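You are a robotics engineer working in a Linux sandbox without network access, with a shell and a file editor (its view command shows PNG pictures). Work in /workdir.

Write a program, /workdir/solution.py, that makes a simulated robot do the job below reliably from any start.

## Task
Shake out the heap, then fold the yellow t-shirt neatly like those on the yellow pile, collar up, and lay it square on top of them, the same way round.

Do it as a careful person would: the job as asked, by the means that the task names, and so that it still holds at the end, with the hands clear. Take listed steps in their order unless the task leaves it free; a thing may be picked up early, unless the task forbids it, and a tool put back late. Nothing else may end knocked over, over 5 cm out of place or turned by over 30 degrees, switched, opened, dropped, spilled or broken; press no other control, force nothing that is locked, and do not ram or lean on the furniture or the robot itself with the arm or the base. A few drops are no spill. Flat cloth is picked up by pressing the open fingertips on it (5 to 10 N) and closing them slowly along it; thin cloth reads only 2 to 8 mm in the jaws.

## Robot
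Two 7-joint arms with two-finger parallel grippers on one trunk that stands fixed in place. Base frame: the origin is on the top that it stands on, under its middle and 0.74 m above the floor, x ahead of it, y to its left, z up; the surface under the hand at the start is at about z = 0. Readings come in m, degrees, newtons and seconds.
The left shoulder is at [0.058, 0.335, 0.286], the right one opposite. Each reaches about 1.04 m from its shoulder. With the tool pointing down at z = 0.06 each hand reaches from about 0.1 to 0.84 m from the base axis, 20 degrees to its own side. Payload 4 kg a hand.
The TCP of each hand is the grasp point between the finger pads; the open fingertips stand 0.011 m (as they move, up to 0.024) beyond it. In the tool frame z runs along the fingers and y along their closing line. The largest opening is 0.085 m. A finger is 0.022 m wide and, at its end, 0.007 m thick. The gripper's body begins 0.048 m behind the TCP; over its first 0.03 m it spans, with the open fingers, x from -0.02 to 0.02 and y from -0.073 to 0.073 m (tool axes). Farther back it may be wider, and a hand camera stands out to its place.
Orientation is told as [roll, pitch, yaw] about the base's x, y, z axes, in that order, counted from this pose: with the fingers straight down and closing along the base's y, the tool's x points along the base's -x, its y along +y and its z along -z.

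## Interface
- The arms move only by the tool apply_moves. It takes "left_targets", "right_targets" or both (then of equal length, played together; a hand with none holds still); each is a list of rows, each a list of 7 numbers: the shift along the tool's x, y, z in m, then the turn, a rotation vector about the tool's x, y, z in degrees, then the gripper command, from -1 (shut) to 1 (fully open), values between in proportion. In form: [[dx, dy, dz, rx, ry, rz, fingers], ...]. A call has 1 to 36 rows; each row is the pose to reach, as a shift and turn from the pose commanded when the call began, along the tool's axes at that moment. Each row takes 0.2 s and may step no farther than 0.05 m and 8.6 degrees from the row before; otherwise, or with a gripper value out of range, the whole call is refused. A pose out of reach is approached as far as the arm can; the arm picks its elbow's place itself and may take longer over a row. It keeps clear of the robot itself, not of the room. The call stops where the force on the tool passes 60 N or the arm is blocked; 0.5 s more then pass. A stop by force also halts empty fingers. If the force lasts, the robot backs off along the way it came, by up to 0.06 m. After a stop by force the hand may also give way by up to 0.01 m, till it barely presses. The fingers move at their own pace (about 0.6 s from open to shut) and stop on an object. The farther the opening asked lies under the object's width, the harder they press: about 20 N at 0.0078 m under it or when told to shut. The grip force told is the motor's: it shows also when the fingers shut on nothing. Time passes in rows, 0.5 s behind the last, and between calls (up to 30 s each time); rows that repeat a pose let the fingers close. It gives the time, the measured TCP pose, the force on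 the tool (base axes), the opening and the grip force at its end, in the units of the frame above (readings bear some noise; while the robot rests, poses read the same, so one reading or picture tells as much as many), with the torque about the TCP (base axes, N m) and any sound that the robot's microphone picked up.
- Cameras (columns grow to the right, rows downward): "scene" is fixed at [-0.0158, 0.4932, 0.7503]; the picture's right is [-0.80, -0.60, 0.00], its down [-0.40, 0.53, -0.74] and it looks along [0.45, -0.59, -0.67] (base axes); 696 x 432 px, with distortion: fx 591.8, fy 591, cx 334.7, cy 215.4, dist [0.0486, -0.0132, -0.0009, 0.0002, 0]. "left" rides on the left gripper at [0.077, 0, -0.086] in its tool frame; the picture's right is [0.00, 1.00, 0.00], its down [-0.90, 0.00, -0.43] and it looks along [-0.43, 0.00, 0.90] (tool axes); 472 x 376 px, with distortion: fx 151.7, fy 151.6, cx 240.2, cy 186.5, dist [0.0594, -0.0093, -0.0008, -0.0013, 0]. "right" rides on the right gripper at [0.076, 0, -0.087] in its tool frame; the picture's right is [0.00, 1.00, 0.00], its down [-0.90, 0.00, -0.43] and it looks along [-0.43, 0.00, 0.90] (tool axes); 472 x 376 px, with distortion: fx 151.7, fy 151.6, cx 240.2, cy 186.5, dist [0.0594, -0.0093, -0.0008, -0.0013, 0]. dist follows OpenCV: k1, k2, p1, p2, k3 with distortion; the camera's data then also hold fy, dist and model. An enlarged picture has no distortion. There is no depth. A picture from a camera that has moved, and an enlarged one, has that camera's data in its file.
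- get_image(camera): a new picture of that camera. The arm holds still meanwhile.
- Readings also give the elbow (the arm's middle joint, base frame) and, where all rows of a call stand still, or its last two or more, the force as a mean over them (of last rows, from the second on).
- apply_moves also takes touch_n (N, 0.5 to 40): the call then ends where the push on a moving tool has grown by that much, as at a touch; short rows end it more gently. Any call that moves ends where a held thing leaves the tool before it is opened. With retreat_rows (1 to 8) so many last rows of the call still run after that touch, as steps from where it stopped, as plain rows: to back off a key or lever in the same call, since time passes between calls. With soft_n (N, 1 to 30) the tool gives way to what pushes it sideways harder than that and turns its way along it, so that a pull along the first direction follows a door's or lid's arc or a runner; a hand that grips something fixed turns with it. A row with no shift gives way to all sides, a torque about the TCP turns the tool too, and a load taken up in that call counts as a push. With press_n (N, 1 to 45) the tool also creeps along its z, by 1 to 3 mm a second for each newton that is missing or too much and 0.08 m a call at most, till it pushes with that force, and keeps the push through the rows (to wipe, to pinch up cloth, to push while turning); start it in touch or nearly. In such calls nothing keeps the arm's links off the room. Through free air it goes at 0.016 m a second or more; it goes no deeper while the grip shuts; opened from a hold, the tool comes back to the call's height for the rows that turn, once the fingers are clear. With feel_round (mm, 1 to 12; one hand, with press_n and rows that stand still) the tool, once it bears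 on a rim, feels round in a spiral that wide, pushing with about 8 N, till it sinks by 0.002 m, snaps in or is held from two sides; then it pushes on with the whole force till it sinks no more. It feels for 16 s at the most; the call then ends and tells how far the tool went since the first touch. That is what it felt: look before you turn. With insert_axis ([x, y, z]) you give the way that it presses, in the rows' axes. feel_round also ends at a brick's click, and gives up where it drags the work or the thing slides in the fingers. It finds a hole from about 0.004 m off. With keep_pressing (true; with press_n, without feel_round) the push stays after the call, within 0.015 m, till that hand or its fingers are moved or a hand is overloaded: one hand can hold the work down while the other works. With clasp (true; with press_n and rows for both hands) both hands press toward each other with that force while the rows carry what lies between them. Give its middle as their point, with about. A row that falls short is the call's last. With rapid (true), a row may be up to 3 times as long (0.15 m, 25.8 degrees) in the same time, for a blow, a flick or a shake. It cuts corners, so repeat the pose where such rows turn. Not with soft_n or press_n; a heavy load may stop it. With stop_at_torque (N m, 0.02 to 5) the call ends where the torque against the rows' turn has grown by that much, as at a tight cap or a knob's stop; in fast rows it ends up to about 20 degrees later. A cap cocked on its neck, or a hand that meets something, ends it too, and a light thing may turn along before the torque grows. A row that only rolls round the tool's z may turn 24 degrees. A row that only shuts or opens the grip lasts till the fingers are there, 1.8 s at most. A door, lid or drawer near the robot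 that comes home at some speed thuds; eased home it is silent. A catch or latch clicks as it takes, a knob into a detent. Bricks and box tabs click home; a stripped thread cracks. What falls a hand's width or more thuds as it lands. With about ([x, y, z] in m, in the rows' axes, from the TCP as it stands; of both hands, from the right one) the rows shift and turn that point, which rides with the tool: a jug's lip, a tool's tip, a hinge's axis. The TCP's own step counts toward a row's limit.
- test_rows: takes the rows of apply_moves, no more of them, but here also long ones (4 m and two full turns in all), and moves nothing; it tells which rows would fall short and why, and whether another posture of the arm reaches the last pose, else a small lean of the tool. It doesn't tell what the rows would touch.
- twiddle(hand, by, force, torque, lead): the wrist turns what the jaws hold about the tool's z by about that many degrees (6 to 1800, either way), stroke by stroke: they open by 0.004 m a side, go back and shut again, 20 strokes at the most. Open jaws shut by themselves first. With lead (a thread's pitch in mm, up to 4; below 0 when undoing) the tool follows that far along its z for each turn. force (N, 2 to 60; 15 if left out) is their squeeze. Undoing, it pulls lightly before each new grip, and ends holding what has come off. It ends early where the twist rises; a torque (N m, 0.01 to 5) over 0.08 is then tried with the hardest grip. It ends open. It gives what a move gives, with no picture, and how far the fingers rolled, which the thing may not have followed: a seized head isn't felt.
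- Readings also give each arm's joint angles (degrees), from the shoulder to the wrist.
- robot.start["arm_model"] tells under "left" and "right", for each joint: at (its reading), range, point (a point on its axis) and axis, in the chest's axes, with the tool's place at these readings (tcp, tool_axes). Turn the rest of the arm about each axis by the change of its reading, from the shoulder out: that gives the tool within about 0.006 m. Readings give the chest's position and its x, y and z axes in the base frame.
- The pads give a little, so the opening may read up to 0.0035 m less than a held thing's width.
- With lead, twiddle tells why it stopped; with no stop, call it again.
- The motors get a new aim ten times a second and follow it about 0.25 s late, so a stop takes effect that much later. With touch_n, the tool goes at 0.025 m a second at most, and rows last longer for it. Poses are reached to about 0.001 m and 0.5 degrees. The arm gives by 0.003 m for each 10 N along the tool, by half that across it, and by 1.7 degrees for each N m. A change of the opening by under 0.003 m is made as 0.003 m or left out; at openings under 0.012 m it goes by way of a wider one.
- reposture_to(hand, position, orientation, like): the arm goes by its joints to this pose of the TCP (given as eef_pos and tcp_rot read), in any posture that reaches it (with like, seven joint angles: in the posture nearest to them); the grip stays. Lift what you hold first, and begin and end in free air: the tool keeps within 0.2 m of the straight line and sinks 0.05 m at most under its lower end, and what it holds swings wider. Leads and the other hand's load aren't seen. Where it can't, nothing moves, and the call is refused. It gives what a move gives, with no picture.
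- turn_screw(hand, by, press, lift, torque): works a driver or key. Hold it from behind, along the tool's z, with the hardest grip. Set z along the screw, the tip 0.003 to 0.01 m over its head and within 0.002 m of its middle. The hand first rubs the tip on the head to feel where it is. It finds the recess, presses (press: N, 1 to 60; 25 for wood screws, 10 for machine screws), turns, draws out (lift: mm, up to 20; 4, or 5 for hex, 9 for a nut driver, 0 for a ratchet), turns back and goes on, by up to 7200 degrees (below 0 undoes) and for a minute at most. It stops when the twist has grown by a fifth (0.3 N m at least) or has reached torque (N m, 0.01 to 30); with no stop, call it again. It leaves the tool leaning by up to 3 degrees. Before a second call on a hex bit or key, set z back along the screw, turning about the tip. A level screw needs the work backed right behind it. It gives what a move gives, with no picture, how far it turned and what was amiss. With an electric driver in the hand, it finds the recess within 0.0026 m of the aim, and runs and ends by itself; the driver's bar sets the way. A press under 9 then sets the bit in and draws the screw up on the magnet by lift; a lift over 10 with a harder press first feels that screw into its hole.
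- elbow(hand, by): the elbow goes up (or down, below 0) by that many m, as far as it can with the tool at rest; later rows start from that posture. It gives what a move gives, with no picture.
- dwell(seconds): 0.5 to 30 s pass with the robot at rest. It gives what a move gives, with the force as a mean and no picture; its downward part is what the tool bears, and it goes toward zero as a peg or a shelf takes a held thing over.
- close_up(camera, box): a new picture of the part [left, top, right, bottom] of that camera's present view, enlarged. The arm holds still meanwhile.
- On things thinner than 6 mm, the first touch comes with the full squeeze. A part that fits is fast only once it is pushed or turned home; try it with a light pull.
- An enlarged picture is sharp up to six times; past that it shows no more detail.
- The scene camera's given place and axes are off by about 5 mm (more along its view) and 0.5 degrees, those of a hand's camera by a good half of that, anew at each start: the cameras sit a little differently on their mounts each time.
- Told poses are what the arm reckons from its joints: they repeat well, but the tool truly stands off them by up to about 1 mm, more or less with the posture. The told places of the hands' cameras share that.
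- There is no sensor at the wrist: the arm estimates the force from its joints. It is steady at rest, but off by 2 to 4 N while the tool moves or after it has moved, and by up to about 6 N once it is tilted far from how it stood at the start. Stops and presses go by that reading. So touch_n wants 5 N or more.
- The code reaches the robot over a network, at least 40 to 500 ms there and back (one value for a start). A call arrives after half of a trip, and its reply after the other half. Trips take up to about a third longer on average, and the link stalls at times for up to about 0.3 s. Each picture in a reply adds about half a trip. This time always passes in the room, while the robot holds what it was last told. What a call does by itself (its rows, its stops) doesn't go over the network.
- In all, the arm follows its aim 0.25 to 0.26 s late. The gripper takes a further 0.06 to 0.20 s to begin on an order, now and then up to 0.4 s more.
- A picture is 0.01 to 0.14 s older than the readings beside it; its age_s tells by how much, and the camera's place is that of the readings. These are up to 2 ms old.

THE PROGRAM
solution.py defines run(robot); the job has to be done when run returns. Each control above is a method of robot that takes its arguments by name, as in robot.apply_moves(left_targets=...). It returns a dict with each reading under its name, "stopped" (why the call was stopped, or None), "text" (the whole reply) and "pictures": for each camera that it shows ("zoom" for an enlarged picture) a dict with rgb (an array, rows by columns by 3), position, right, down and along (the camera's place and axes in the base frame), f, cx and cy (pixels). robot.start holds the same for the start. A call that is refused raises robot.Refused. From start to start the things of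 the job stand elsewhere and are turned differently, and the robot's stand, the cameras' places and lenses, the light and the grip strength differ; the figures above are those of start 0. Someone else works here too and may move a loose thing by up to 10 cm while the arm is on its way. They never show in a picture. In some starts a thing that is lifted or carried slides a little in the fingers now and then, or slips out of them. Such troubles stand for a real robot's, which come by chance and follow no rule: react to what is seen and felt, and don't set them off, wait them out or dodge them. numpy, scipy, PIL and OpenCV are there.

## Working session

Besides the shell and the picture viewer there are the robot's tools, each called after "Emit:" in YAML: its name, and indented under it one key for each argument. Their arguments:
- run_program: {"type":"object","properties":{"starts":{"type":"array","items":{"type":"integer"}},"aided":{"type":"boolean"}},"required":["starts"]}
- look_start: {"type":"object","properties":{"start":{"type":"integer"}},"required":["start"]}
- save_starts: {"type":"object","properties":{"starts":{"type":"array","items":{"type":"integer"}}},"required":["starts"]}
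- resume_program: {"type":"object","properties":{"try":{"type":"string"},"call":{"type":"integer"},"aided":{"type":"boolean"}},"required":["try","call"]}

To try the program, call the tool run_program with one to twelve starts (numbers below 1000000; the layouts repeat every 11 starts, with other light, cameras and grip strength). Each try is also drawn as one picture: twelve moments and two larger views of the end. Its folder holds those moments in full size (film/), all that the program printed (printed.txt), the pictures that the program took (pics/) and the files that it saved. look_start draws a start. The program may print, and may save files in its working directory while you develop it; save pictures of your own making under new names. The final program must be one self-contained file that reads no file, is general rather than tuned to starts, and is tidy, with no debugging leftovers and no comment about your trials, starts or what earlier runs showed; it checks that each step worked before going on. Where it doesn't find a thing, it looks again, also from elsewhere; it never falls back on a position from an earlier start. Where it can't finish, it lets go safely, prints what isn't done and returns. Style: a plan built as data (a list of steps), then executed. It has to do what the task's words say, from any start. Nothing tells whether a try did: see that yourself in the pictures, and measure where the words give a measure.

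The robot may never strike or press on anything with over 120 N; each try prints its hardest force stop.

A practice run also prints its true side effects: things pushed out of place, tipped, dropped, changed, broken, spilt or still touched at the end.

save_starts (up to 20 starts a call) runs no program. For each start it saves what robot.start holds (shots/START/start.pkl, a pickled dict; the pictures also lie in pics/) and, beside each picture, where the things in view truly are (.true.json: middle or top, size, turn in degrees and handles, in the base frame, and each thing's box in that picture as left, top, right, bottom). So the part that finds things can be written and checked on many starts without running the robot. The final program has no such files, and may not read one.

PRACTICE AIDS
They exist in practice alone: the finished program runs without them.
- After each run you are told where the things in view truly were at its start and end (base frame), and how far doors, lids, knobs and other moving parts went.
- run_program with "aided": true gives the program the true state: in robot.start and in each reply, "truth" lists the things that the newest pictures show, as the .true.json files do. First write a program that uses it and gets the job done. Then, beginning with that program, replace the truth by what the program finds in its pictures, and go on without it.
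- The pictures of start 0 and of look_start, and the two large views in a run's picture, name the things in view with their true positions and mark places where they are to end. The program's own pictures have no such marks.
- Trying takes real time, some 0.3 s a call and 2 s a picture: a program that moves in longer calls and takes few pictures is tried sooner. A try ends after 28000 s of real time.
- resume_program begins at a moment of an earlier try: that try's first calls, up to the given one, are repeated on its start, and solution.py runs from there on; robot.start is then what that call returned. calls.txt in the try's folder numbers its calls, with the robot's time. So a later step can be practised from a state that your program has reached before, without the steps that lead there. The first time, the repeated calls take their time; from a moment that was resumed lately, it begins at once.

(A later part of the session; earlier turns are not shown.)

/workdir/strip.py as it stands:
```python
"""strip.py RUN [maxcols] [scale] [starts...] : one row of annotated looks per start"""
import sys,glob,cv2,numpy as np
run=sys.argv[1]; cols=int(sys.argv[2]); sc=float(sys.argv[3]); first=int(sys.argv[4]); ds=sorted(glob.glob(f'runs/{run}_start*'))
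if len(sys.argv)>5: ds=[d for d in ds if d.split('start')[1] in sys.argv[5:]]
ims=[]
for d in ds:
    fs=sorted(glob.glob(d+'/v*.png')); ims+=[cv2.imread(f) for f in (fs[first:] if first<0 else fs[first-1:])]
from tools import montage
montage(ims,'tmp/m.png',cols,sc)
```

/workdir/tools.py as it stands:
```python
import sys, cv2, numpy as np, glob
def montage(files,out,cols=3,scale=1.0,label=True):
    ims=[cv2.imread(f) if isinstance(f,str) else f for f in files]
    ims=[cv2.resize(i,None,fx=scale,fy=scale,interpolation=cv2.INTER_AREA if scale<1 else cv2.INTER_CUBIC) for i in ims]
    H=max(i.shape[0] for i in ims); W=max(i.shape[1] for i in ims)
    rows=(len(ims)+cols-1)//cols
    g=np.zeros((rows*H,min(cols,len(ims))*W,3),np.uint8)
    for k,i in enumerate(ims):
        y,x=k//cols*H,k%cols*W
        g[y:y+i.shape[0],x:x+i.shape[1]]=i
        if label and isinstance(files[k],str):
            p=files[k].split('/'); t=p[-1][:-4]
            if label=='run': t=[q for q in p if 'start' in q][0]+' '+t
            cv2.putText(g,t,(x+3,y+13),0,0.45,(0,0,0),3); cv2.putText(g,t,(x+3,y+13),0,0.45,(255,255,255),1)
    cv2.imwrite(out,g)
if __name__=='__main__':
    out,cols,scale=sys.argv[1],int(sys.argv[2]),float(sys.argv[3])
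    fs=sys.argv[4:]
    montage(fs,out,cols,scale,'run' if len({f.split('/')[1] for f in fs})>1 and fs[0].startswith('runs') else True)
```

View /workdir/tmp/m.png

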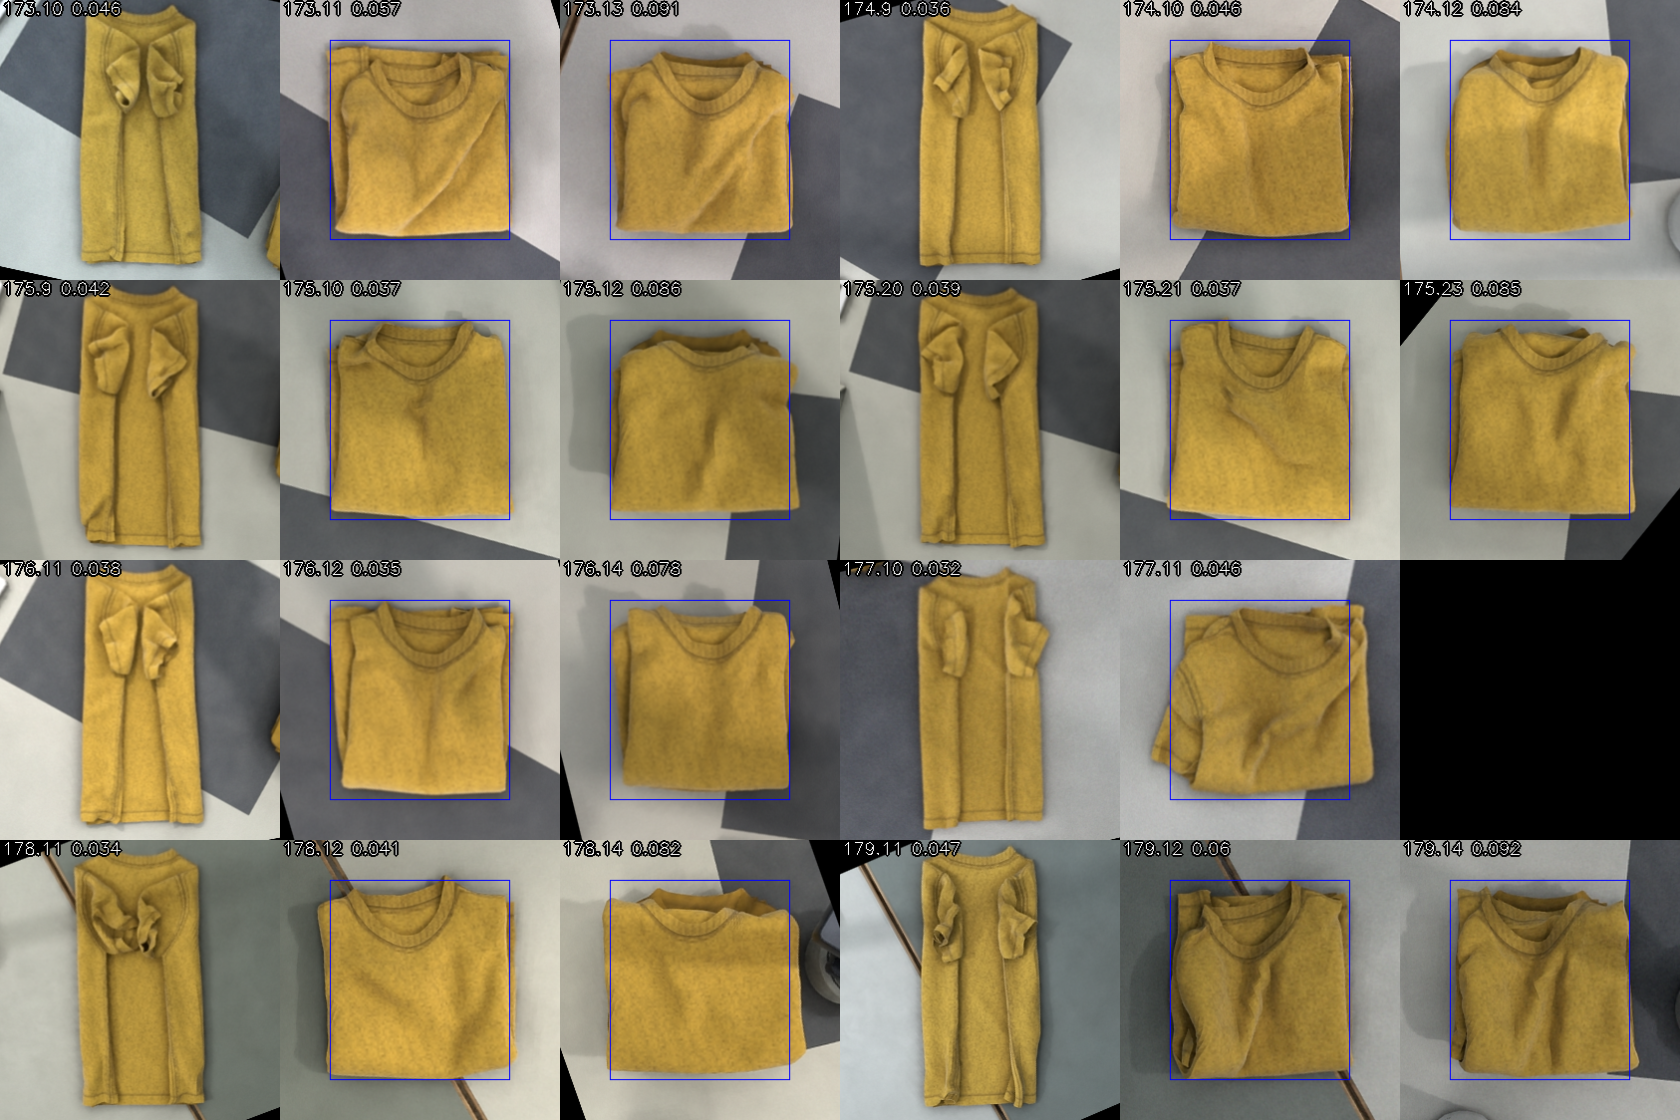

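```bash
cd /workdir && python3 fin2.py 026 6 180 181 182 183 184; grep -n -E "stop|Trouble|== STEP" runs/026_start181/log.txt | cut -c1-260 | head -40
```

```text
2:== STEP find the pile and the heap t 0.0
37:== STEP shake out the heap t 34.7
47:== STEP spread the shirt face down t 89.2
166:  #101 apply 17  t262.6 (8s) ['stopped in row 17 (left hand): the force on the tool passed its limit at 60 N (the readings are from after the stop); the commanded pose is now the measured one'] l [0.346,0.119,0.062] F[0,0,2] w0.0331 J[32,31,-8,121,12,31,58
167:! play Trouble('stopped in row 17 (left hand): the force on the tool passed its limit at 60 N (the readings are from after the stop); the commanded pose is now the measured one')
229:== STEP fold in one side t 335.7
260:== STEP see that one side is folded t 366.9
266:== STEP fold in the other side t 370.1
274:== STEP see that both sides are folded t 384.6
281:== STEP fold the collar down to the hem t 389.0
295:== STEP see that the shirt is folded t 412.6
309:== STEP find the pile again t 417.0
325:== STEP take up the folded shirt t 422.5
326:! take Trouble('the cloth lies where the hands cannot take it')
327:!! STEP take up the folded shirt Trouble('the cloth lies where the hands cannot take it')
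331:== STEP see that the shirt is folded t 426.2
345:== STEP find the pile again t 429.9
359:== STEP take up the folded shirt t 433.6
360:! take Trouble('the cloth lies where the hands cannot take it')
361:!! STEP take up the folded shirt Trouble('the cloth lies where the hands cannot take it')
365:== STEP see that the shirt is folded t 438.1
379:== STEP find the pile again t 441.0
393:== STEP take up the folded shirt t 444.8
394:! take Trouble('the cloth lies where the hands cannot take it')
395:!! STEP take up the folded shirt Trouble('the cloth lies where the hands cannot take it')
399:== STEP see that the shirt is folded t 448.4
413:== STEP find the pile again t 452.6
427:== STEP take up the folded shirt t 456.3
428:! take Trouble('the cloth lies where the hands cannot take it')
429:!! STEP take up the folded shirt Trouble('the cloth lies where the hands cannot take it')
433:== STEP see that the shirt is folded t 460.6
447:== STEP find the pile again t 463.0
461:== STEP take up the folded shirt t 465.9
462:! take Trouble('the cloth lies where the hands cannot take it')
463:!! STEP take up the folded shirt Trouble('the cloth lies where the hands cannot take it')
```

View /workdir/tmp/m.png

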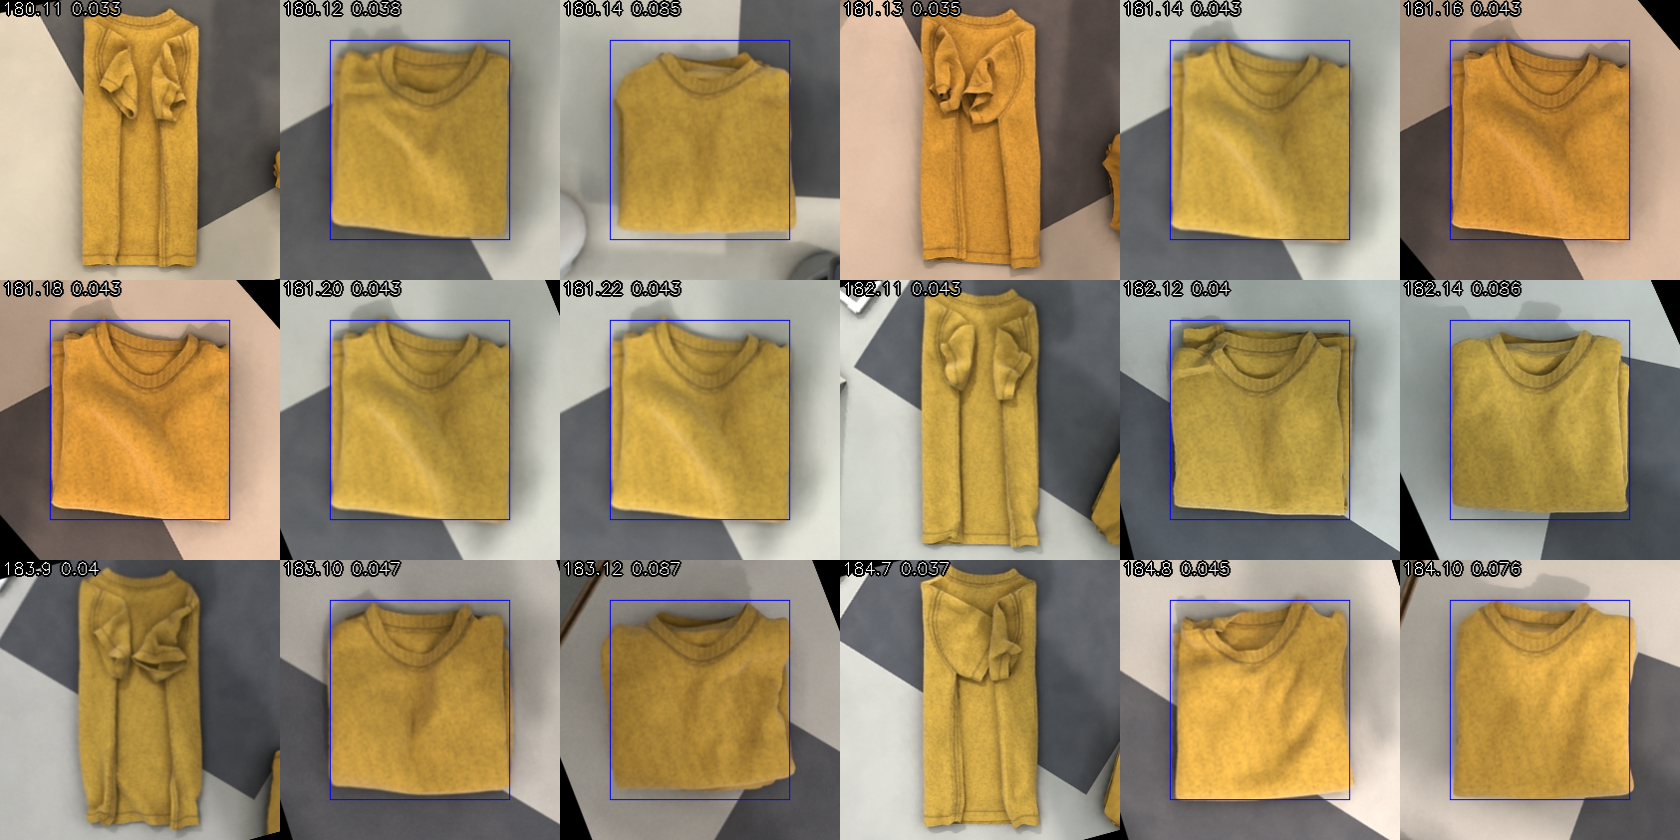

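```bash
cd /workdir && sed -n 140,262p runs/026_start181/log.txt | cut -c1-330; sed -n 295,330p runs/026_start181/log.txt | cut -c1-250
```

```text
  #89 apply 16  t244.8 (39s)  l [0.254,-0.052,0.066] F[15,-4,1] w0.0032 J[62,46,-20,94,33,63,-37] e0.58 | r [0.525,-0.202,0.064] F[-12,5,-2] w0.0037 J[23,36,12,108,-17,27,12] e0.62 |
  drift 0 of 1 2.7 apartL 24 [[66.0, 54.0, -20.0, 86.0, 34.0, 67.0, -36.0], [31.0, 39.0, 19.0, 114.0, -15.0, 22.0, 3.0]]
  #90 elbow 0 {'hand': 'left', 'by': 0.007833563503132468} t245.9 (11s)  l [0.254,-0.051,0.065] F[15,-4,2] w0.0032 J[62,46,-19,95,32,62,-36] e0.58 | r [0.525,-0.202,0.062] F[-12,7,-2] w0.0037 J[23,37,12,108,-17,27,12] e0.62 |
  drift 0 of 1 2.7 apartL 24 [[67.0, 53.0, -19.0, 86.0, 33.0, 67.0, -35.0], [31.0, 39.0, 19.0, 114.0, -15.0, 22.0, 3.0]]
  #91 apply 2  t247.0 (11s)  l [0.237,-0.087,0.034] F[14,-3,2] w0.0032 J[67,53,-19,86,33,67,-35] e0.54 | r [0.505,-0.231,0.037] F[-10,5,0] w0.0037 J[31,39,20,113,-15,22,3] e0.61 |
  #92 apply 3  t248.4 (14s)  l [0.242,-0.08,0.036] F[0,1,1] w0.0304 J[66,53,-19,87,33,67,-33] e0.54 | r [0.513,-0.24,0.04] F[0,-1,-1] w0.0297 J[30,39,20,113,-15,21,3] e0.61 |
  strain 2.4 tallR4 185 at 0 of 3 [[0.25, -0.07, 0.01, 112.84, 11.44, 21.4], [0.52, -0.24, 0.02, 184.71, 10.34, -4.71]]
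  drift 0 of 2 5.3 apartL 24 [[68.0, 47.0, -19.0, 89.0, 34.0, 66.0, -35.0], [35.0, 32.0, 24.0, 117.0, -13.0, 23.0, 0.0]]
  #93 elbow 0 {'hand': 'left', 'by': 0.008005154328328712} t249.6 (8s)  l [0.242,-0.08,0.036] F[1,0,0] w0.0304 J[70,52,-12,87,27,65,-28] e0.55 | r [0.512,-0.24,0.04] F[0,-1,-1] w0.0297 J[30,39,20,113,-15,21,3] e0.61 |
  drift 0 of 2 5.3 apartL 24 [[72.0, 46.0, -11.0, 89.0, 29.0, 64.0, -31.0], [35.0, 32.0, 24.0, 117.0, -13.0, 23.0, 0.0]]
  #94 apply 2  t250.8 (7s)  l [0.24,-0.094,0.081] F[3,2,-1] w0.0304 J[72,46,-11,89,29,65,-31] e0.58 | r [0.497,-0.235,0.08] F[1,0,-2] w0.0297 J[34,32,23,117,-13,22,1] e0.64 |
  drift 0 of 1 5.9 apartL 24 [[68.0, 41.0, -14.0, 86.0, 25.0, 71.0, -24.0], [40.0, 27.0, 30.0, 112.0, -8.0, 35.0, -3.0]]
  #95 apply 3  t252.2 (2s)  l [0.242,-0.094,0.136] F[1,2,0] w0.0304 J[68,40,-14,86,25,70,-24] e0.61 | r [0.498,-0.234,0.138] F[-1,1,0] w0.0297 J[41,27,31,112,-9,35,-2] e0.66 |
> look [0.465, 0.001] 0.290 0.005 P([0.229, 0.143],-23) 
  drift 0 of 8 6.9 apartL 24 [[68.0, 39.0, -14.0, 85.0, 24.0, 72.0, -24.0], [42.0, 25.0, 32.0, 111.0, -8.0, 37.0, -3.0]]
  #96 elbow 0 {'hand': 'right', 'by': 0.007015092598593897} t253.4 (1s)  l [0.242,-0.093,0.136] F[1,0,0] w0.0304 J[68,40,-14,86,25,71,-24] e0.61 | r [0.498,-0.233,0.138] F[1,-1,-1] w0.0297 J[38,26,26,112,-5,34,-7] e0.66 |
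  drift 0 of 8 5.4 apartL 24 [[68.0, 39.0, -14.0, 85.0, 24.0, 72.0, -24.0], [38.0, 25.0, 27.0, 111.0, -4.0, 37.0, -7.0]]
  #97 apply 1  t254.3 (1s)  l [0.242,-0.094,0.153] F[2,1,-1] w0.0304 J[68,39,-14,85,24,72,-24] e0.61 | r [0.498,-0.234,0.154] F[0,0,-1] w0.0297 J[38,25,27,111,-4,37,-7] e0.67 |
  #98 apply 9  t257.0 (2s)  l [0.372,0.108,0.455] F[0,0,-1] w0.0304 J[28,2,-7,79,-1,88,34] e0.71 | r [0.271,-0.381,0.404] F[-1,-1,-1] w0.0297 J[32,-17,30,101,8,95,-2] e0.69 |
  #100 truth [[0.338, 0.147, 0.012], [0.606, 0.05, 0.002], [0.542, -0.216, 0.001], [0.248, -0.068, 0.014]] [0.429, -0.151, 0.023] 0.73 0.04
< look O([0.427, -0.048],0.0868,True)
< find_hem P([0.409, -0.088],-110)
> hem_lay O([0.427, -0.048],0.0868,True) P([0.409, -0.088],-110) 0 
< hem_lay (72.310,Haul(1, 0)->[[0.63, 0.03], [0.41, 0.16]])
> take [[0.577, 0.038], [0.362, 0.116]] ([[0.943, -0.334], [-0.943, 0.334]],0.032,0,0.001,0.000,7) (45.663,(1,0),(250.489,70.489)) 
  strain 2.7 clutterL0 87 at 13 of 14 [[0.35, 0.12, 0.01, 72.8, 0.35, 2.88], [0.59, 0.03, 0.01, 250.4, -0.01, -0.04]]
  #101 apply 17  t262.6 (8s) ['stopped in row 17 (left hand): the force on the tool passed its limit at 60 N (the readings are from after the stop); the commanded pose is now the measured one'] l [0.346,0.119,0.062] F[0,0,2] w0.0331 J[32,31,-8,121,12,31,58] e0.65 | r [0.593,0.035,0.062] F[-1,0,-2] w0.0329 J[39,59,11,56,-10,66,42
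! play Trouble('stopped in row 17 (left hand): the force on the tool passed its limit at 60 N (the readings are from after the stop); the commanded pose is now the measured one')
> put_down 
  #102 apply 3  t263.9 (5s)  l [0.346,0.12,0.063] F[0,2,1] w0.0304 J[32,31,-8,121,12,31,58] e0.65 | r [0.592,0.034,0.06] F[0,1,-1] w0.0297 J[39,59,11,56,-10,66,42] e0.50 |
  #103 apply 4  t265.6 (2s)  l [0.344,0.117,0.162] F[1,1,-1] w0.0304 J[29,19,-12,114,8,49,62] e0.68 | r [0.593,0.034,0.162] F[0,1,0] w0.0297 J[38,54,11,48,-9,79,40] e0.53 |
> look [0.427, -0.048] 0.290 0.005 P([0.229, 0.143],-23) 
  #104 apply 16  t269.8 (3s)  l [0.269,0.378,0.405] F[1,-2,0] w0.0304 J[4,-14,11,100,4,94,6] e0.69 | r [0.386,-0.078,0.472] F[0,0,-3] w0.0297 J[50,14,18,60,-5,106,4] e0.69 |
  #106 truth [[0.337, 0.147, 0.011], [0.607, 0.05, 0.002], [0.542, -0.216, 0.001], [0.248, -0.068, 0.014]] [0.429, -0.151, 0.023] 0.73 0.04
< look O([0.428, -0.047],0.0879,True)
< find_hem P([0.41, -0.09],-110)
> hem_lay O([0.428, -0.047],0.0879,True) P([0.41, -0.09],-110) None 
< hem_lay (117.549,Haul(1, 0)->[[0.67, -0.2], [0.67, 0.06]])
> take [[0.58, 0.039], [0.364, 0.118]] ([[0.94, -0.342], [-0.94, 0.342]],0.032,0,0.001,0.000,7) (37.425,(1,0),(249.981,249.981)) 
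  strain 2.6 clutterL1 88 at 9 of 10 [[0.35, 0.12, 0.01, 250.58, 0.23, 2.48], [0.59, 0.03, 0.0, 249.9, -0.01, -0.03]]
  #107 apply 13  t275.0 (10s)  l [0.348,0.12,0.03] F[3,-1,5] w0.0308 J[37,35,-1,122,7,24,-115] e0.63 | r [0.594,0.033,0.028] F[1,0,1] w0.0329 J[38,62,11,57,-10,62,41] e0.49 |
  #108 apply 11 {'press_n': 7} t277.9 (23s)  l [0.356,0.118,0.027] F[-1,1,8] w0.0039 J[36,36,-2,121,7,25,-114] e0.62 | r [0.588,0.037,0.026] F[1,0,6] w0.0023 J[39,61,10,59,-10,60,41] e0.49 |
< take [[0.588, 0.037], [0.356, 0.119]]
  strain 1.6 clutterL1 88 at 0 of 13 [[0.36, 0.12, 0.0, 250.52, 0.05, 2.53], [0.59, 0.04, 0.0, 249.6, 0.35, 0.08]]
  #109 apply 20  t282.6 (50s)  l [0.489,0.049,0.442] F[0,2,1] w0.0032 J[26,29,-15,44,7,105,-36] e0.65 | r [0.491,-0.188,0.44] F[1,1,0] w0.0023 J[33,21,26,58,-10,103,-11] e0.68 |
> stretch 0.262 
  #110 apply 2  t283.8 (6s)  l [0.489,0.055,0.443] F[0,-1,0] w0.0032 J[25,29,-18,44,9,105,-36] e0.66 | r [0.491,-0.193,0.439] F[1,2,-1] w0.0023 J[33,21,27,58,-10,103,-10] e0.68 |
  #111 apply 2  t285.0 (7s)  l [0.489,0.059,0.442] F[0,-1,0] w0.0032 J[24,28,-18,45,9,105,-35] e0.66 | r [0.491,-0.198,0.44] F[0,2,-2] w0.0023 J[32,20,27,58,-9,103,-10] e0.68 |
< stretch 0.252
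  #112 apply 7 {'rapid': True} t288.2 (19s)  l [0.489,0.06,0.442] F[0,0,0] w0.0032 J[24,28,-17,46,8,104,-35] e0.66 | r [0.49,-0.198,0.439] F[0,0,-1] w0.0023 J[33,20,28,59,-10,103,-9] e0.68 |
  #113 apply 18  t292.8 (30s)  l [0.662,0.069,0.033] F[0,1,1] w0.0032 J[-4,58,-28,86,-8,21,-6] e0.51 | r [0.664,-0.201,0.037] F[0,0,-4] w0.0023 J[20,53,22,81,-37,45,13] e0.54 |
  #114 apply 3  t294.1 (9s)  l [0.662,0.055,0.04] F[0,0,0] w0.0299 J[-2,57,-27,85,-8,21,-7] e0.52 | r [0.665,-0.188,0.04] F[0,-1,-2] w0.0304 J[21,53,22,80,-37,46,12] e0.54 |
  #115 apply 4  t295.6 (6s)  l [0.652,0.074,0.134] F[0,1,0] w0.0299 J[-4,46,-28,86,-9,31,-9] e0.58 | r [0.658,-0.195,0.138] F[1,1,0] w0.0304 J[22,44,25,77,-32,56,6] e0.59 |
> look [0.462, -0.07] 0.290 0.005 P([0.229, 0.143],-23) 
  #116 apply 14  t300.1 (5s)  l [0.272,0.38,0.405] F[2,0,1] w0.0299 J[-33,-13,-14,99,-3,94,19] e0.70 | r [0.331,-0.125,0.454] F[0,0,0] w0.0304 J[58,-6,18,86,3,87,-36] e0.70 |
  #118 truth [[0.689, 0.077, 0.002], [0.691, -0.208, 0.002], [0.429, -0.217, 0.001], [0.4, 0.132, 0.009]] [0.318, -0.083, 0.002] 0.9 0.031
< look O([0.501, -0.064],0.1119,True)
< find_hem P([0.494, -0.071],-179)
< open_shirt P([0.493, -0.073],-177)
< neckline_contrast 0.009007931
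< face_of 0
< lies_flat False
> hem_lay O([0.501, -0.064],0.1119,True) P([0.494, -0.071],-179) 0 
< hem_lay (37.427,Haul(1, 0)->[[0.63, 0.03], [0.41, 0.16]])
> take [[0.67, -0.186], [0.67, 0.05]] ([[0.021, -1.0], [-0.021, 1.0]],0.032,0,0.001,0.000,7) (10.780,(1,0),(181.219,1.219)) 
  #119 apply 23  t307.3 (7s)  l [0.651,0.078,0.164] F[1,1,1] w0.0331 J[10,57,-42,53,41,80,112] e0.52 | r [0.651,-0.199,0.166] F[-1,1,-1] w0.0304 J[29,42,29,76,-22,57,4] e0.60 |
  #120 apply 4  t309.1 (4s)  l [0.668,0.065,0.029] F[0,0,0] w0.0331 J[9,68,-43,57,47,66,121] e0.45 | r [0.666,-0.202,0.029] F[0,-2,-1] w0.0304 J[26,54,24,80,-26,41,8] e0.53 |
  #121 apply 11 {'press_n': 7} t312.1 (21s)  l [0.671,0.056,0.027] F[2,3,8] w0.0069 J[10,69,-43,55,47,66,121] e0.44 | r [0.669,-0.194,0.028] F[1,-1,7] w0.0021 J[26,54,24,79,-26,41,7] e0.53 |
< take [[0.674, -0.194], [0.673, 0.056]]
  #122 apply 19  t316.8 (32s)  l [0.324,-0.001,0.44] F[2,0,0] w0.0039 J[26,20,-44,62,16,102,53] e0.68 | r [0.532,-0.119,0.438] F[-1,1,-2] w0.0021 J[32,29,18,44,-10,105,42] e0.65 |
> stretch 0.262 
  #123 apply 2  t317.9 (7s)  l [0.32,0.002,0.439] F[2,-2,1] w0.0039 J[25,20,-44,64,15,102,53] e0.68 | r [0.537,-0.121,0.438] F[-2,-1,-1] w0.0021 J[31,30,18,43,-10,106,42] e0.65 |
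  #124 apply 2  t319.0 (7s)  l [0.316,0.004,0.44] F[2,0,0] w0.0039 J[25,19,-44,64,15,102,53] e0.69 | r [0.542,-0.124,0.438] F[0,1,-2] w0.0021 J[31,30,18,42,-10,106,43] e0.65 |
< stretch 0.255
  #125 apply 7 {'rapid': True} t322.4 (22s)  l [0.316,0.004,0.439] F[0,-1,0] w0.0039 J[24,19,-45,64,15,102,52] e0.68 | r [0.541,-0.124,0.439] F[-1,0,-1] w0.0021 J[30,30,17,42,-9,106,43] e0.65 |
  #126 apply 18  t327.7 (43s)  l [0.409,0.162,0.036] F[0,0,0] w0.0039 J[-14,44,-41,123,39,20,70] e0.59 | r [0.634,0.022,0.035] F[-2,0,-1] w0.0021 J[26,69,10,42,-30,76,45] e0.44 |
  #127 apply 3  t329.8 (13s)  l [0.419,0.157,0.038] F[-1,1,1] w0.0299 J[-14,44,-42,121,38,22,71] e0.59 | r [0.622,0.03,0.039] F[1,1,-1] w0.0299 J[27,67,10,46,-30,74,45] e0.45 |
  #128 apply 4  t331.3 (5s)  l [0.419,0.166,0.136] F[-1,0,-1] w0.0299 J[-26,35,-57,116,27,39,78] e0.63 | r [0.629,0.018,0.137] F[0,2,-3] w0.0299 J[25,61,10,41,-28,84,41] e0.49 |
> look [0.416, -0.084] 0.290 0.005 P([0.229, 0.143],-23) 
  #129 apply 18  t335.7 (3s)  l [0.271,0.378,0.405] F[2,0,0] w0.0299 J[-68,-18,-36,99,-10,95,30] e0.69 | r [0.394,-0.129,0.474] F[1,-1,0] w0.0299 J[41,12,14,63,-3,106,34] e0.70 |
  #131 truth [[0.404, 0.183, 0.008], [0.646, 0.046, 0.002], [0.523, -0.179, 0.001], [0.241, -0.033, 0.002]] [0.348, -0.213, 0.002] 0.92 0.03
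< look O([0.428, -0.048],0.1119,True)
< find_hem P([0.429, -0.06],-118)
< open_shirt P([0.429, -0.056],-118)
< neckline_contrast 0.0111608505
< face_of 0
< lies_flat True
> hem_lay O([0.428, -0.048],0.1119,True) P([0.429, -0.06],-118) 0 
< hem_lay (31.951,Haul(1, 0)->[[0.63, 0.03], [0.41, 0.16]])
== STEP fold in one side t 335.7
> take [[0.624, 0.042], [0.502, -0.195]] ([0.886, -0.464],0.034,0,0.001,0.000,7) (4.233,(0,1),(242.379,242.379)) 
  drift 2 of 13 0.1 tw 11 [[-76.0, -9.0, -68.0, 100.0, -8.0, 84.0, -4.0], [39.0, 12.0, 15.0, 74.0, -3.0, 94.0, 36.0]]
  #132 apply 2  t338.5 (2s)  l [0.307,0.343,0.379] F[1,0,0] w0.034 J[-70,-14,-49,100,-10,90,14] e0.69 | r [0.407,-0.136,0.442] F[0,0,0] w0.034 J[40,12,15,68,-3,100,35] e0.70 |
  drift 0 of 11 0.1 tw 11 [[-75.0, -8.0, -67.0, 100.0, -8.0, 83.0, -5.0], [39.0, 12.0, 15.0, 74.0, -3.0, 94.0, 36.0]]
  #133 elbow 0 {'hand': 'left', 'by': 0.010367254149946992} t340.1 (1s)  l [0.307,0.343,0.379] F[0,1,0] w0.034 J[-56,-12,-41,100,-7,89,8] e0.70 | r [0.406,-0.136,0.442] F[-1,0,-1] w0.034 J[40,12,15,68,-3,100,35] e0.70 |
  drift 1 of 11 0.1 tw 10 [[-46.0, 8.0, -62.0, 98.0, 7.0, 78.0, -36.0], [38.0, 13.0, 16.0, 79.0, -3.0, 89.0, 37.0]]
  #134 apply 2  t341.2 (1s)  l [0.346,0.31,0.355] F[0,2,0] w0.034 J[-54,-4,-53,100,-3,83,-12] e0.70 | r [0.418,-0.144,0.41] F[0,0,-1] w0.034 J[39,12,15,74,-2,94,35] e0.70 |
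  drift 0 of 10 0.1 tw 10 [[-45.0, 8.0, -61.0, 98.0, 7.0, 78.0, -36.0], [38.0, 13.0, 15.0, 78.0, -3.0, 89.0, 37.0]]
  #135 apply 2  t342.5 (1s)  l [0.382,0.276,0.33] F[0,1,0] w0.034 J[-42,7,-56,98,5,78,-34] e0.70 | r [0.431,-0.15,0.377] F[0,2,-2] w0.034 J[40,13,18,79,-3,88,38] e0.70 |
  #136 apply 12  t345.9 (5s)  l [0.639,0.035,0.03] F[1,0,0] w0.034 J[17,65,-25,55,25,65,-102] e0.47 | r [0.518,-0.203,0.03] F[0,1,0] w0.034 J[24,44,13,101,-14,37,59] e0.59 |
  #137 apply 11 {'press_n': 7} t348.8 (21s)  l [0.632,0.039,0.027] F[2,-1,7] w0.0023 J[17,63,-25,58,25,62,-103] e0.48 | r [0.511,-0.199,0.028] F[2,-2,7] w0.0064 J[24,43,12,102,-14,36,59] e0.59 |
< take [[0.632, 0.039], [0.511, -0.199]]
  drift 3 of 6 2.6 bend- 7 [[6.0, 45.0, -27.0, 99.0, 29.0, 25.0, -108.0], [69.0, 39.0, 40.0, 125.0, -7.0, 13.0, 31.0]]
  #138 apply 4  t350.5 (15s)  l [0.584,0.065,0.058] F[1,1,0] w0.0023 J[11,47,-24,92,28,31,-109] e0.57 | r [0.459,-0.172,0.06] F[0,0,-2] w0.0039 J[54,36,30,120,-7,18,38] e0.62 |
  drift 0 of 3 2.6 bend- 7 [[7.0, 45.0, -26.0, 99.0, 28.0, 25.0, -107.0], [69.0, 39.0, 39.0, 125.0, -6.0, 13.0, 30.0]]
  #139 elbow 0 {'hand': 'left', 'by': 0.011879096044687287} t351.8 (10s)  l [0.584,0.065,0.058] F[1,0,0] w0.0023 J[14,46,-18,92,20,30,-103] e0.58 | r [0.459,-0.172,0.06] F[-1,-1,-3] w0.0039 J[54,36,30,120,-7,18,38] e0.62 |
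  #140 elbow 0 {'hand': 'right', 'by': 0.011773726756944658} t353.6 (12s)  l [0.584,0.065,0.057] F[1,0,0] w0.0023 J[14,46,-18,92,20,30,-103] e0.58 | r [0.459,-0.172,0.059] F[1,0,0] w0.0039 J[48,35,21,120,11,18,21] e0.63 |
  drift 1 of 3 3.0 bend- 7 [[4.0, 45.0, -25.0, 102.0, 19.0, 21.0, -96.0], [78.0, 43.0, 42.0, 128.0, 12.0, 10.0, 3.0]]
  #141 apply 2  t355.5 (15s)  l [0.566,0.076,0.06] F[0,0,1] w0.0023 J[10,44,-21,98,20,24,-100] e0.59 | r [0.437,-0.161,0.061] F[1,-1,-2] w0.0037 J[64,37,32,125,17,14,8] e0.62 |
  drift 0 of 2 2.9 bend- 7 [[4.0, 45.0, -25.0, 102.0, 19.0, 21.0, -95.0], [77.0, 43.0, 41.0, 128.0, 15.0, 10.0, -0.0]]
  #142 elbow 0 {'hand': 'left', 'by': 0.008739353563884} t356.9 (15s)  l [0.566,0.076,0.06] F[1,1,1] w0.0023 J[14,43,-14,99,9,23,-90] e0.59 | r [0.437,-0.161,0.061] F[1,-1,-2] w0.0037 J[64,37,32,125,16,14,8] e0.62 |
  #143 elbow 0 {'hand': 'right', 'by': 0.012966377017137098} t358.7 (16s)  l [0.566,0.076,0.06] F[1,0,1] w0.0023 J[14,43,-14,99,9,23,-90] e0.59 | r [0.437,-0.161,0.061] F[0,1,-1] w0.0037 J[55,35,20,125,41,17,-16] e0.63 |
  drift 1 of 2 3.1 bend- 7 [[2.0, 47.0, -24.0, 104.0, 8.0, 17.0, -81.0], [84.0, 50.0, 41.0, 129.0, 44.0, 9.0, -37.0]]
  #144 apply 2  t359.9 (12s)  l [0.55,0.084,0.05] F[1,0,2] w0.0023 J[8,44,-19,102,8,20,-86] e0.59 | r [0.419,-0.152,0.049] F[0,0,-1] w0.0037 J[71,41,32,128,44,13,-28] e0.60 |
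  drift 0 of 1 3.1 bend- 7 [[2.0, 47.0, -24.0, 104.0, 8.0, 17.0, -81.0], [84.0, 50.0, 41.0, 129.0, 44.0, 9.0, -37.0]]
  #145 elbow 0 {'hand': 'left', 'by': 0.007050128252466092} t361.2 (9s)  l [0.551,0.084,0.051] F[0,2,0] w0.0023 J[9,44,-17,102,3,20,-81] e0.59 | r [0.42,-0.152,0.049] F[0,0,-1] w0.0037 J[71,40,32,128,44,13,-28] e0.60 |
  #146 elbow 0 {'hand': 'right', 'by': 0.016021662098286038} t362.8 (11s)  l [0.551,0.084,0.05] F[0,2,0] w0.0023 J[9,44,-17,102,3,20,-81] e0.59 | r [0.42,-0.152,0.049] F[-1,-1,-1] w0.0037 J[62,38,20,127,62,19,-46] e0.61 |
  #147 apply 2  t364.0 (8s)  l [0.546,0.089,0.035] F[0,0,2] w0.0023 J[3,46,-22,104,3,17,-76] e0.58 | r [0.411,-0.147,0.032] F[0,-1,-2] w0.0037 J[77,47,31,128,66,16,-58] e0.57 |
  #148 apply 3  t365.4 (8s)  l [0.557,0.082,0.04] F[0,1,0] w0.0304 J[4,47,-22,101,3,19,-77] e0.58 | r [0.422,-0.153,0.04] F[-1,0,-1] w0.0297 J[75,45,30,128,66,16,-55] e0.58 |
  #149 apply 4  t366.9 (8s)  l [0.551,0.095,0.137] F[0,1,0] w0.0304 J[0,36,-25,99,0,32,-75] e0.63 | r [0.402,-0.141,0.133] F[0,1,0] w0.0297 J[70,27,19,126,51,36,-36] e0.66 |
== STEP see that one side is folded t 366.9
> look [0.428, -0.048] 0.240 0.005 P([0.229, 0.143],-23) 
  #150 apply 12  t370.1 (3s)  l [0.27,0.382,0.402] F[2,0,0] w0.0304 J[-36,-14,-15,100,-4,93,22] e0.69 | r [0.409,-0.092,0.438] F[1,0,-1] w0.0297 J[40,16,9,64,-2,100,36] e0.69 |
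== STEP see that the shirt is folded t 412.6
> look [0.476, 0.034] 0.170 0.012 P([0.229, 0.143],-23) 
  #170 apply 14  t417.0 (4s)  l [0.437,0.062,0.343] F[1,1,0] w0.0299 J[18,23,-27,73,10,86,-8] e0.67 | r [0.272,-0.382,0.402] F[0,0,-2] w0.0299 J[15,-15,20,101,5,93,5] e0.69 |
  #172 truth [[0.483, 0.137, 0.012], [0.536, 0.09, 0.009], [0.529, -0.01, 0.008], [0.448, 0.073, 0.008]] [0.527, 0.114, 0.006] 0.28 0.043
< look O([0.479, 0.038],0.0321,True)
> rectangle 
< rectangle (P([0.481, 0.044],60),[0.202, 0.183])
< neckline_contrast 0.088747025
< neckline_contrast 0.01280117
< neckline_contrast 0.00965929
< neckline_contrast 0.020792007
> rectangle 
< rectangle (P([0.481, 0.044],60),[0.202, 0.183])
< as_folded P([0.481, 0.044],60)
== STEP find the pile again t 417.0
> look [0.229, 0.143] 0.150 0.030 P([0.481, 0.044],60) 
  #173 apply 7  t420.7 (3s)  l [0.195,0.179,0.318] F[1,1,0] w0.0299 J[11,-16,-26,116,-7,79,14] e0.69 | r [0.269,-0.379,0.403] F[-1,-2,0] w0.0299 J[14,-15,19,101,5,94,4] e0.69 |
  #175 truth [[0.483, 0.137, 0.012], [0.536, 0.09, 0.009], [0.529, -0.01, 0.008], [0.448, 0.073, 0.008]] [0.527, 0.114, 0.006] 0.28 0.043
  #176 apply 2  t422.5 (1s)  l [0.178,0.188,0.371] F[1,1,-1] w0.0299 J[12,-20,-22,108,-8,90,17] e0.68 | r [0.27,-0.38,0.404] F[-1,-2,-2] w0.0299 J[14,-15,19,101,5,94,4] e0.69 |
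  #178 truth [[0.483, 0.137, 0.012], [0.536, 0.09, 0.009], [0.529, -0.01, 0.008], [0.448, 0.073, 0.008]] [0.527, 0.114, 0.006] 0.28 0.043
< look O([0.208, 0.149],0.0334,True)
> rectangle 
< rectangle (P([0.208, 0.148],70),[0.175, 0.214])
< neckline_contrast 0.008887768
< neckline_contrast 0.0084991455
< neckline_contrast 0.0092897415
< neckline_contrast 0.045640945
> rectangle 
< rectangle (P([0.208, 0.148],70),[0.175, 0.214])
< as_folded P([0.208, 0.148],-20)
== STEP take up the folded shirt t 422.5
! take Trouble('the cloth lies where the hands cannot take it')
!! STEP take up the folded shirt Trouble('the cloth lies where the hands cannot take it')
> put_down 
  #179 apply 3  t424.5 (1s)  l [0.178,0.188,0.37] F[1,1,-1] w0.0299 J[12,-20,-22,108,-8,90,17] e0.68 | r [0.27,-0.38,0.404] F[-1,-2,-2] w0.0299 J[14,-15,19,101,5,94,4] e0.69 |
  #180 apply 4  t426.2 (1s)  l [0.177,0.188,0.47] F[2,0,-1] w0.0299 J[12,-18,-21,89,-7,107,17] e0.69 | r [0.268,-0.38,0.504] F[1,-1,-2] w0.0299 J[14,-17,16,83,6,107,3] e0.69 |
```

```bash
cd /workdir && python3 strip.py 026 7 0.8 1 181
```

```text
(no output)
```

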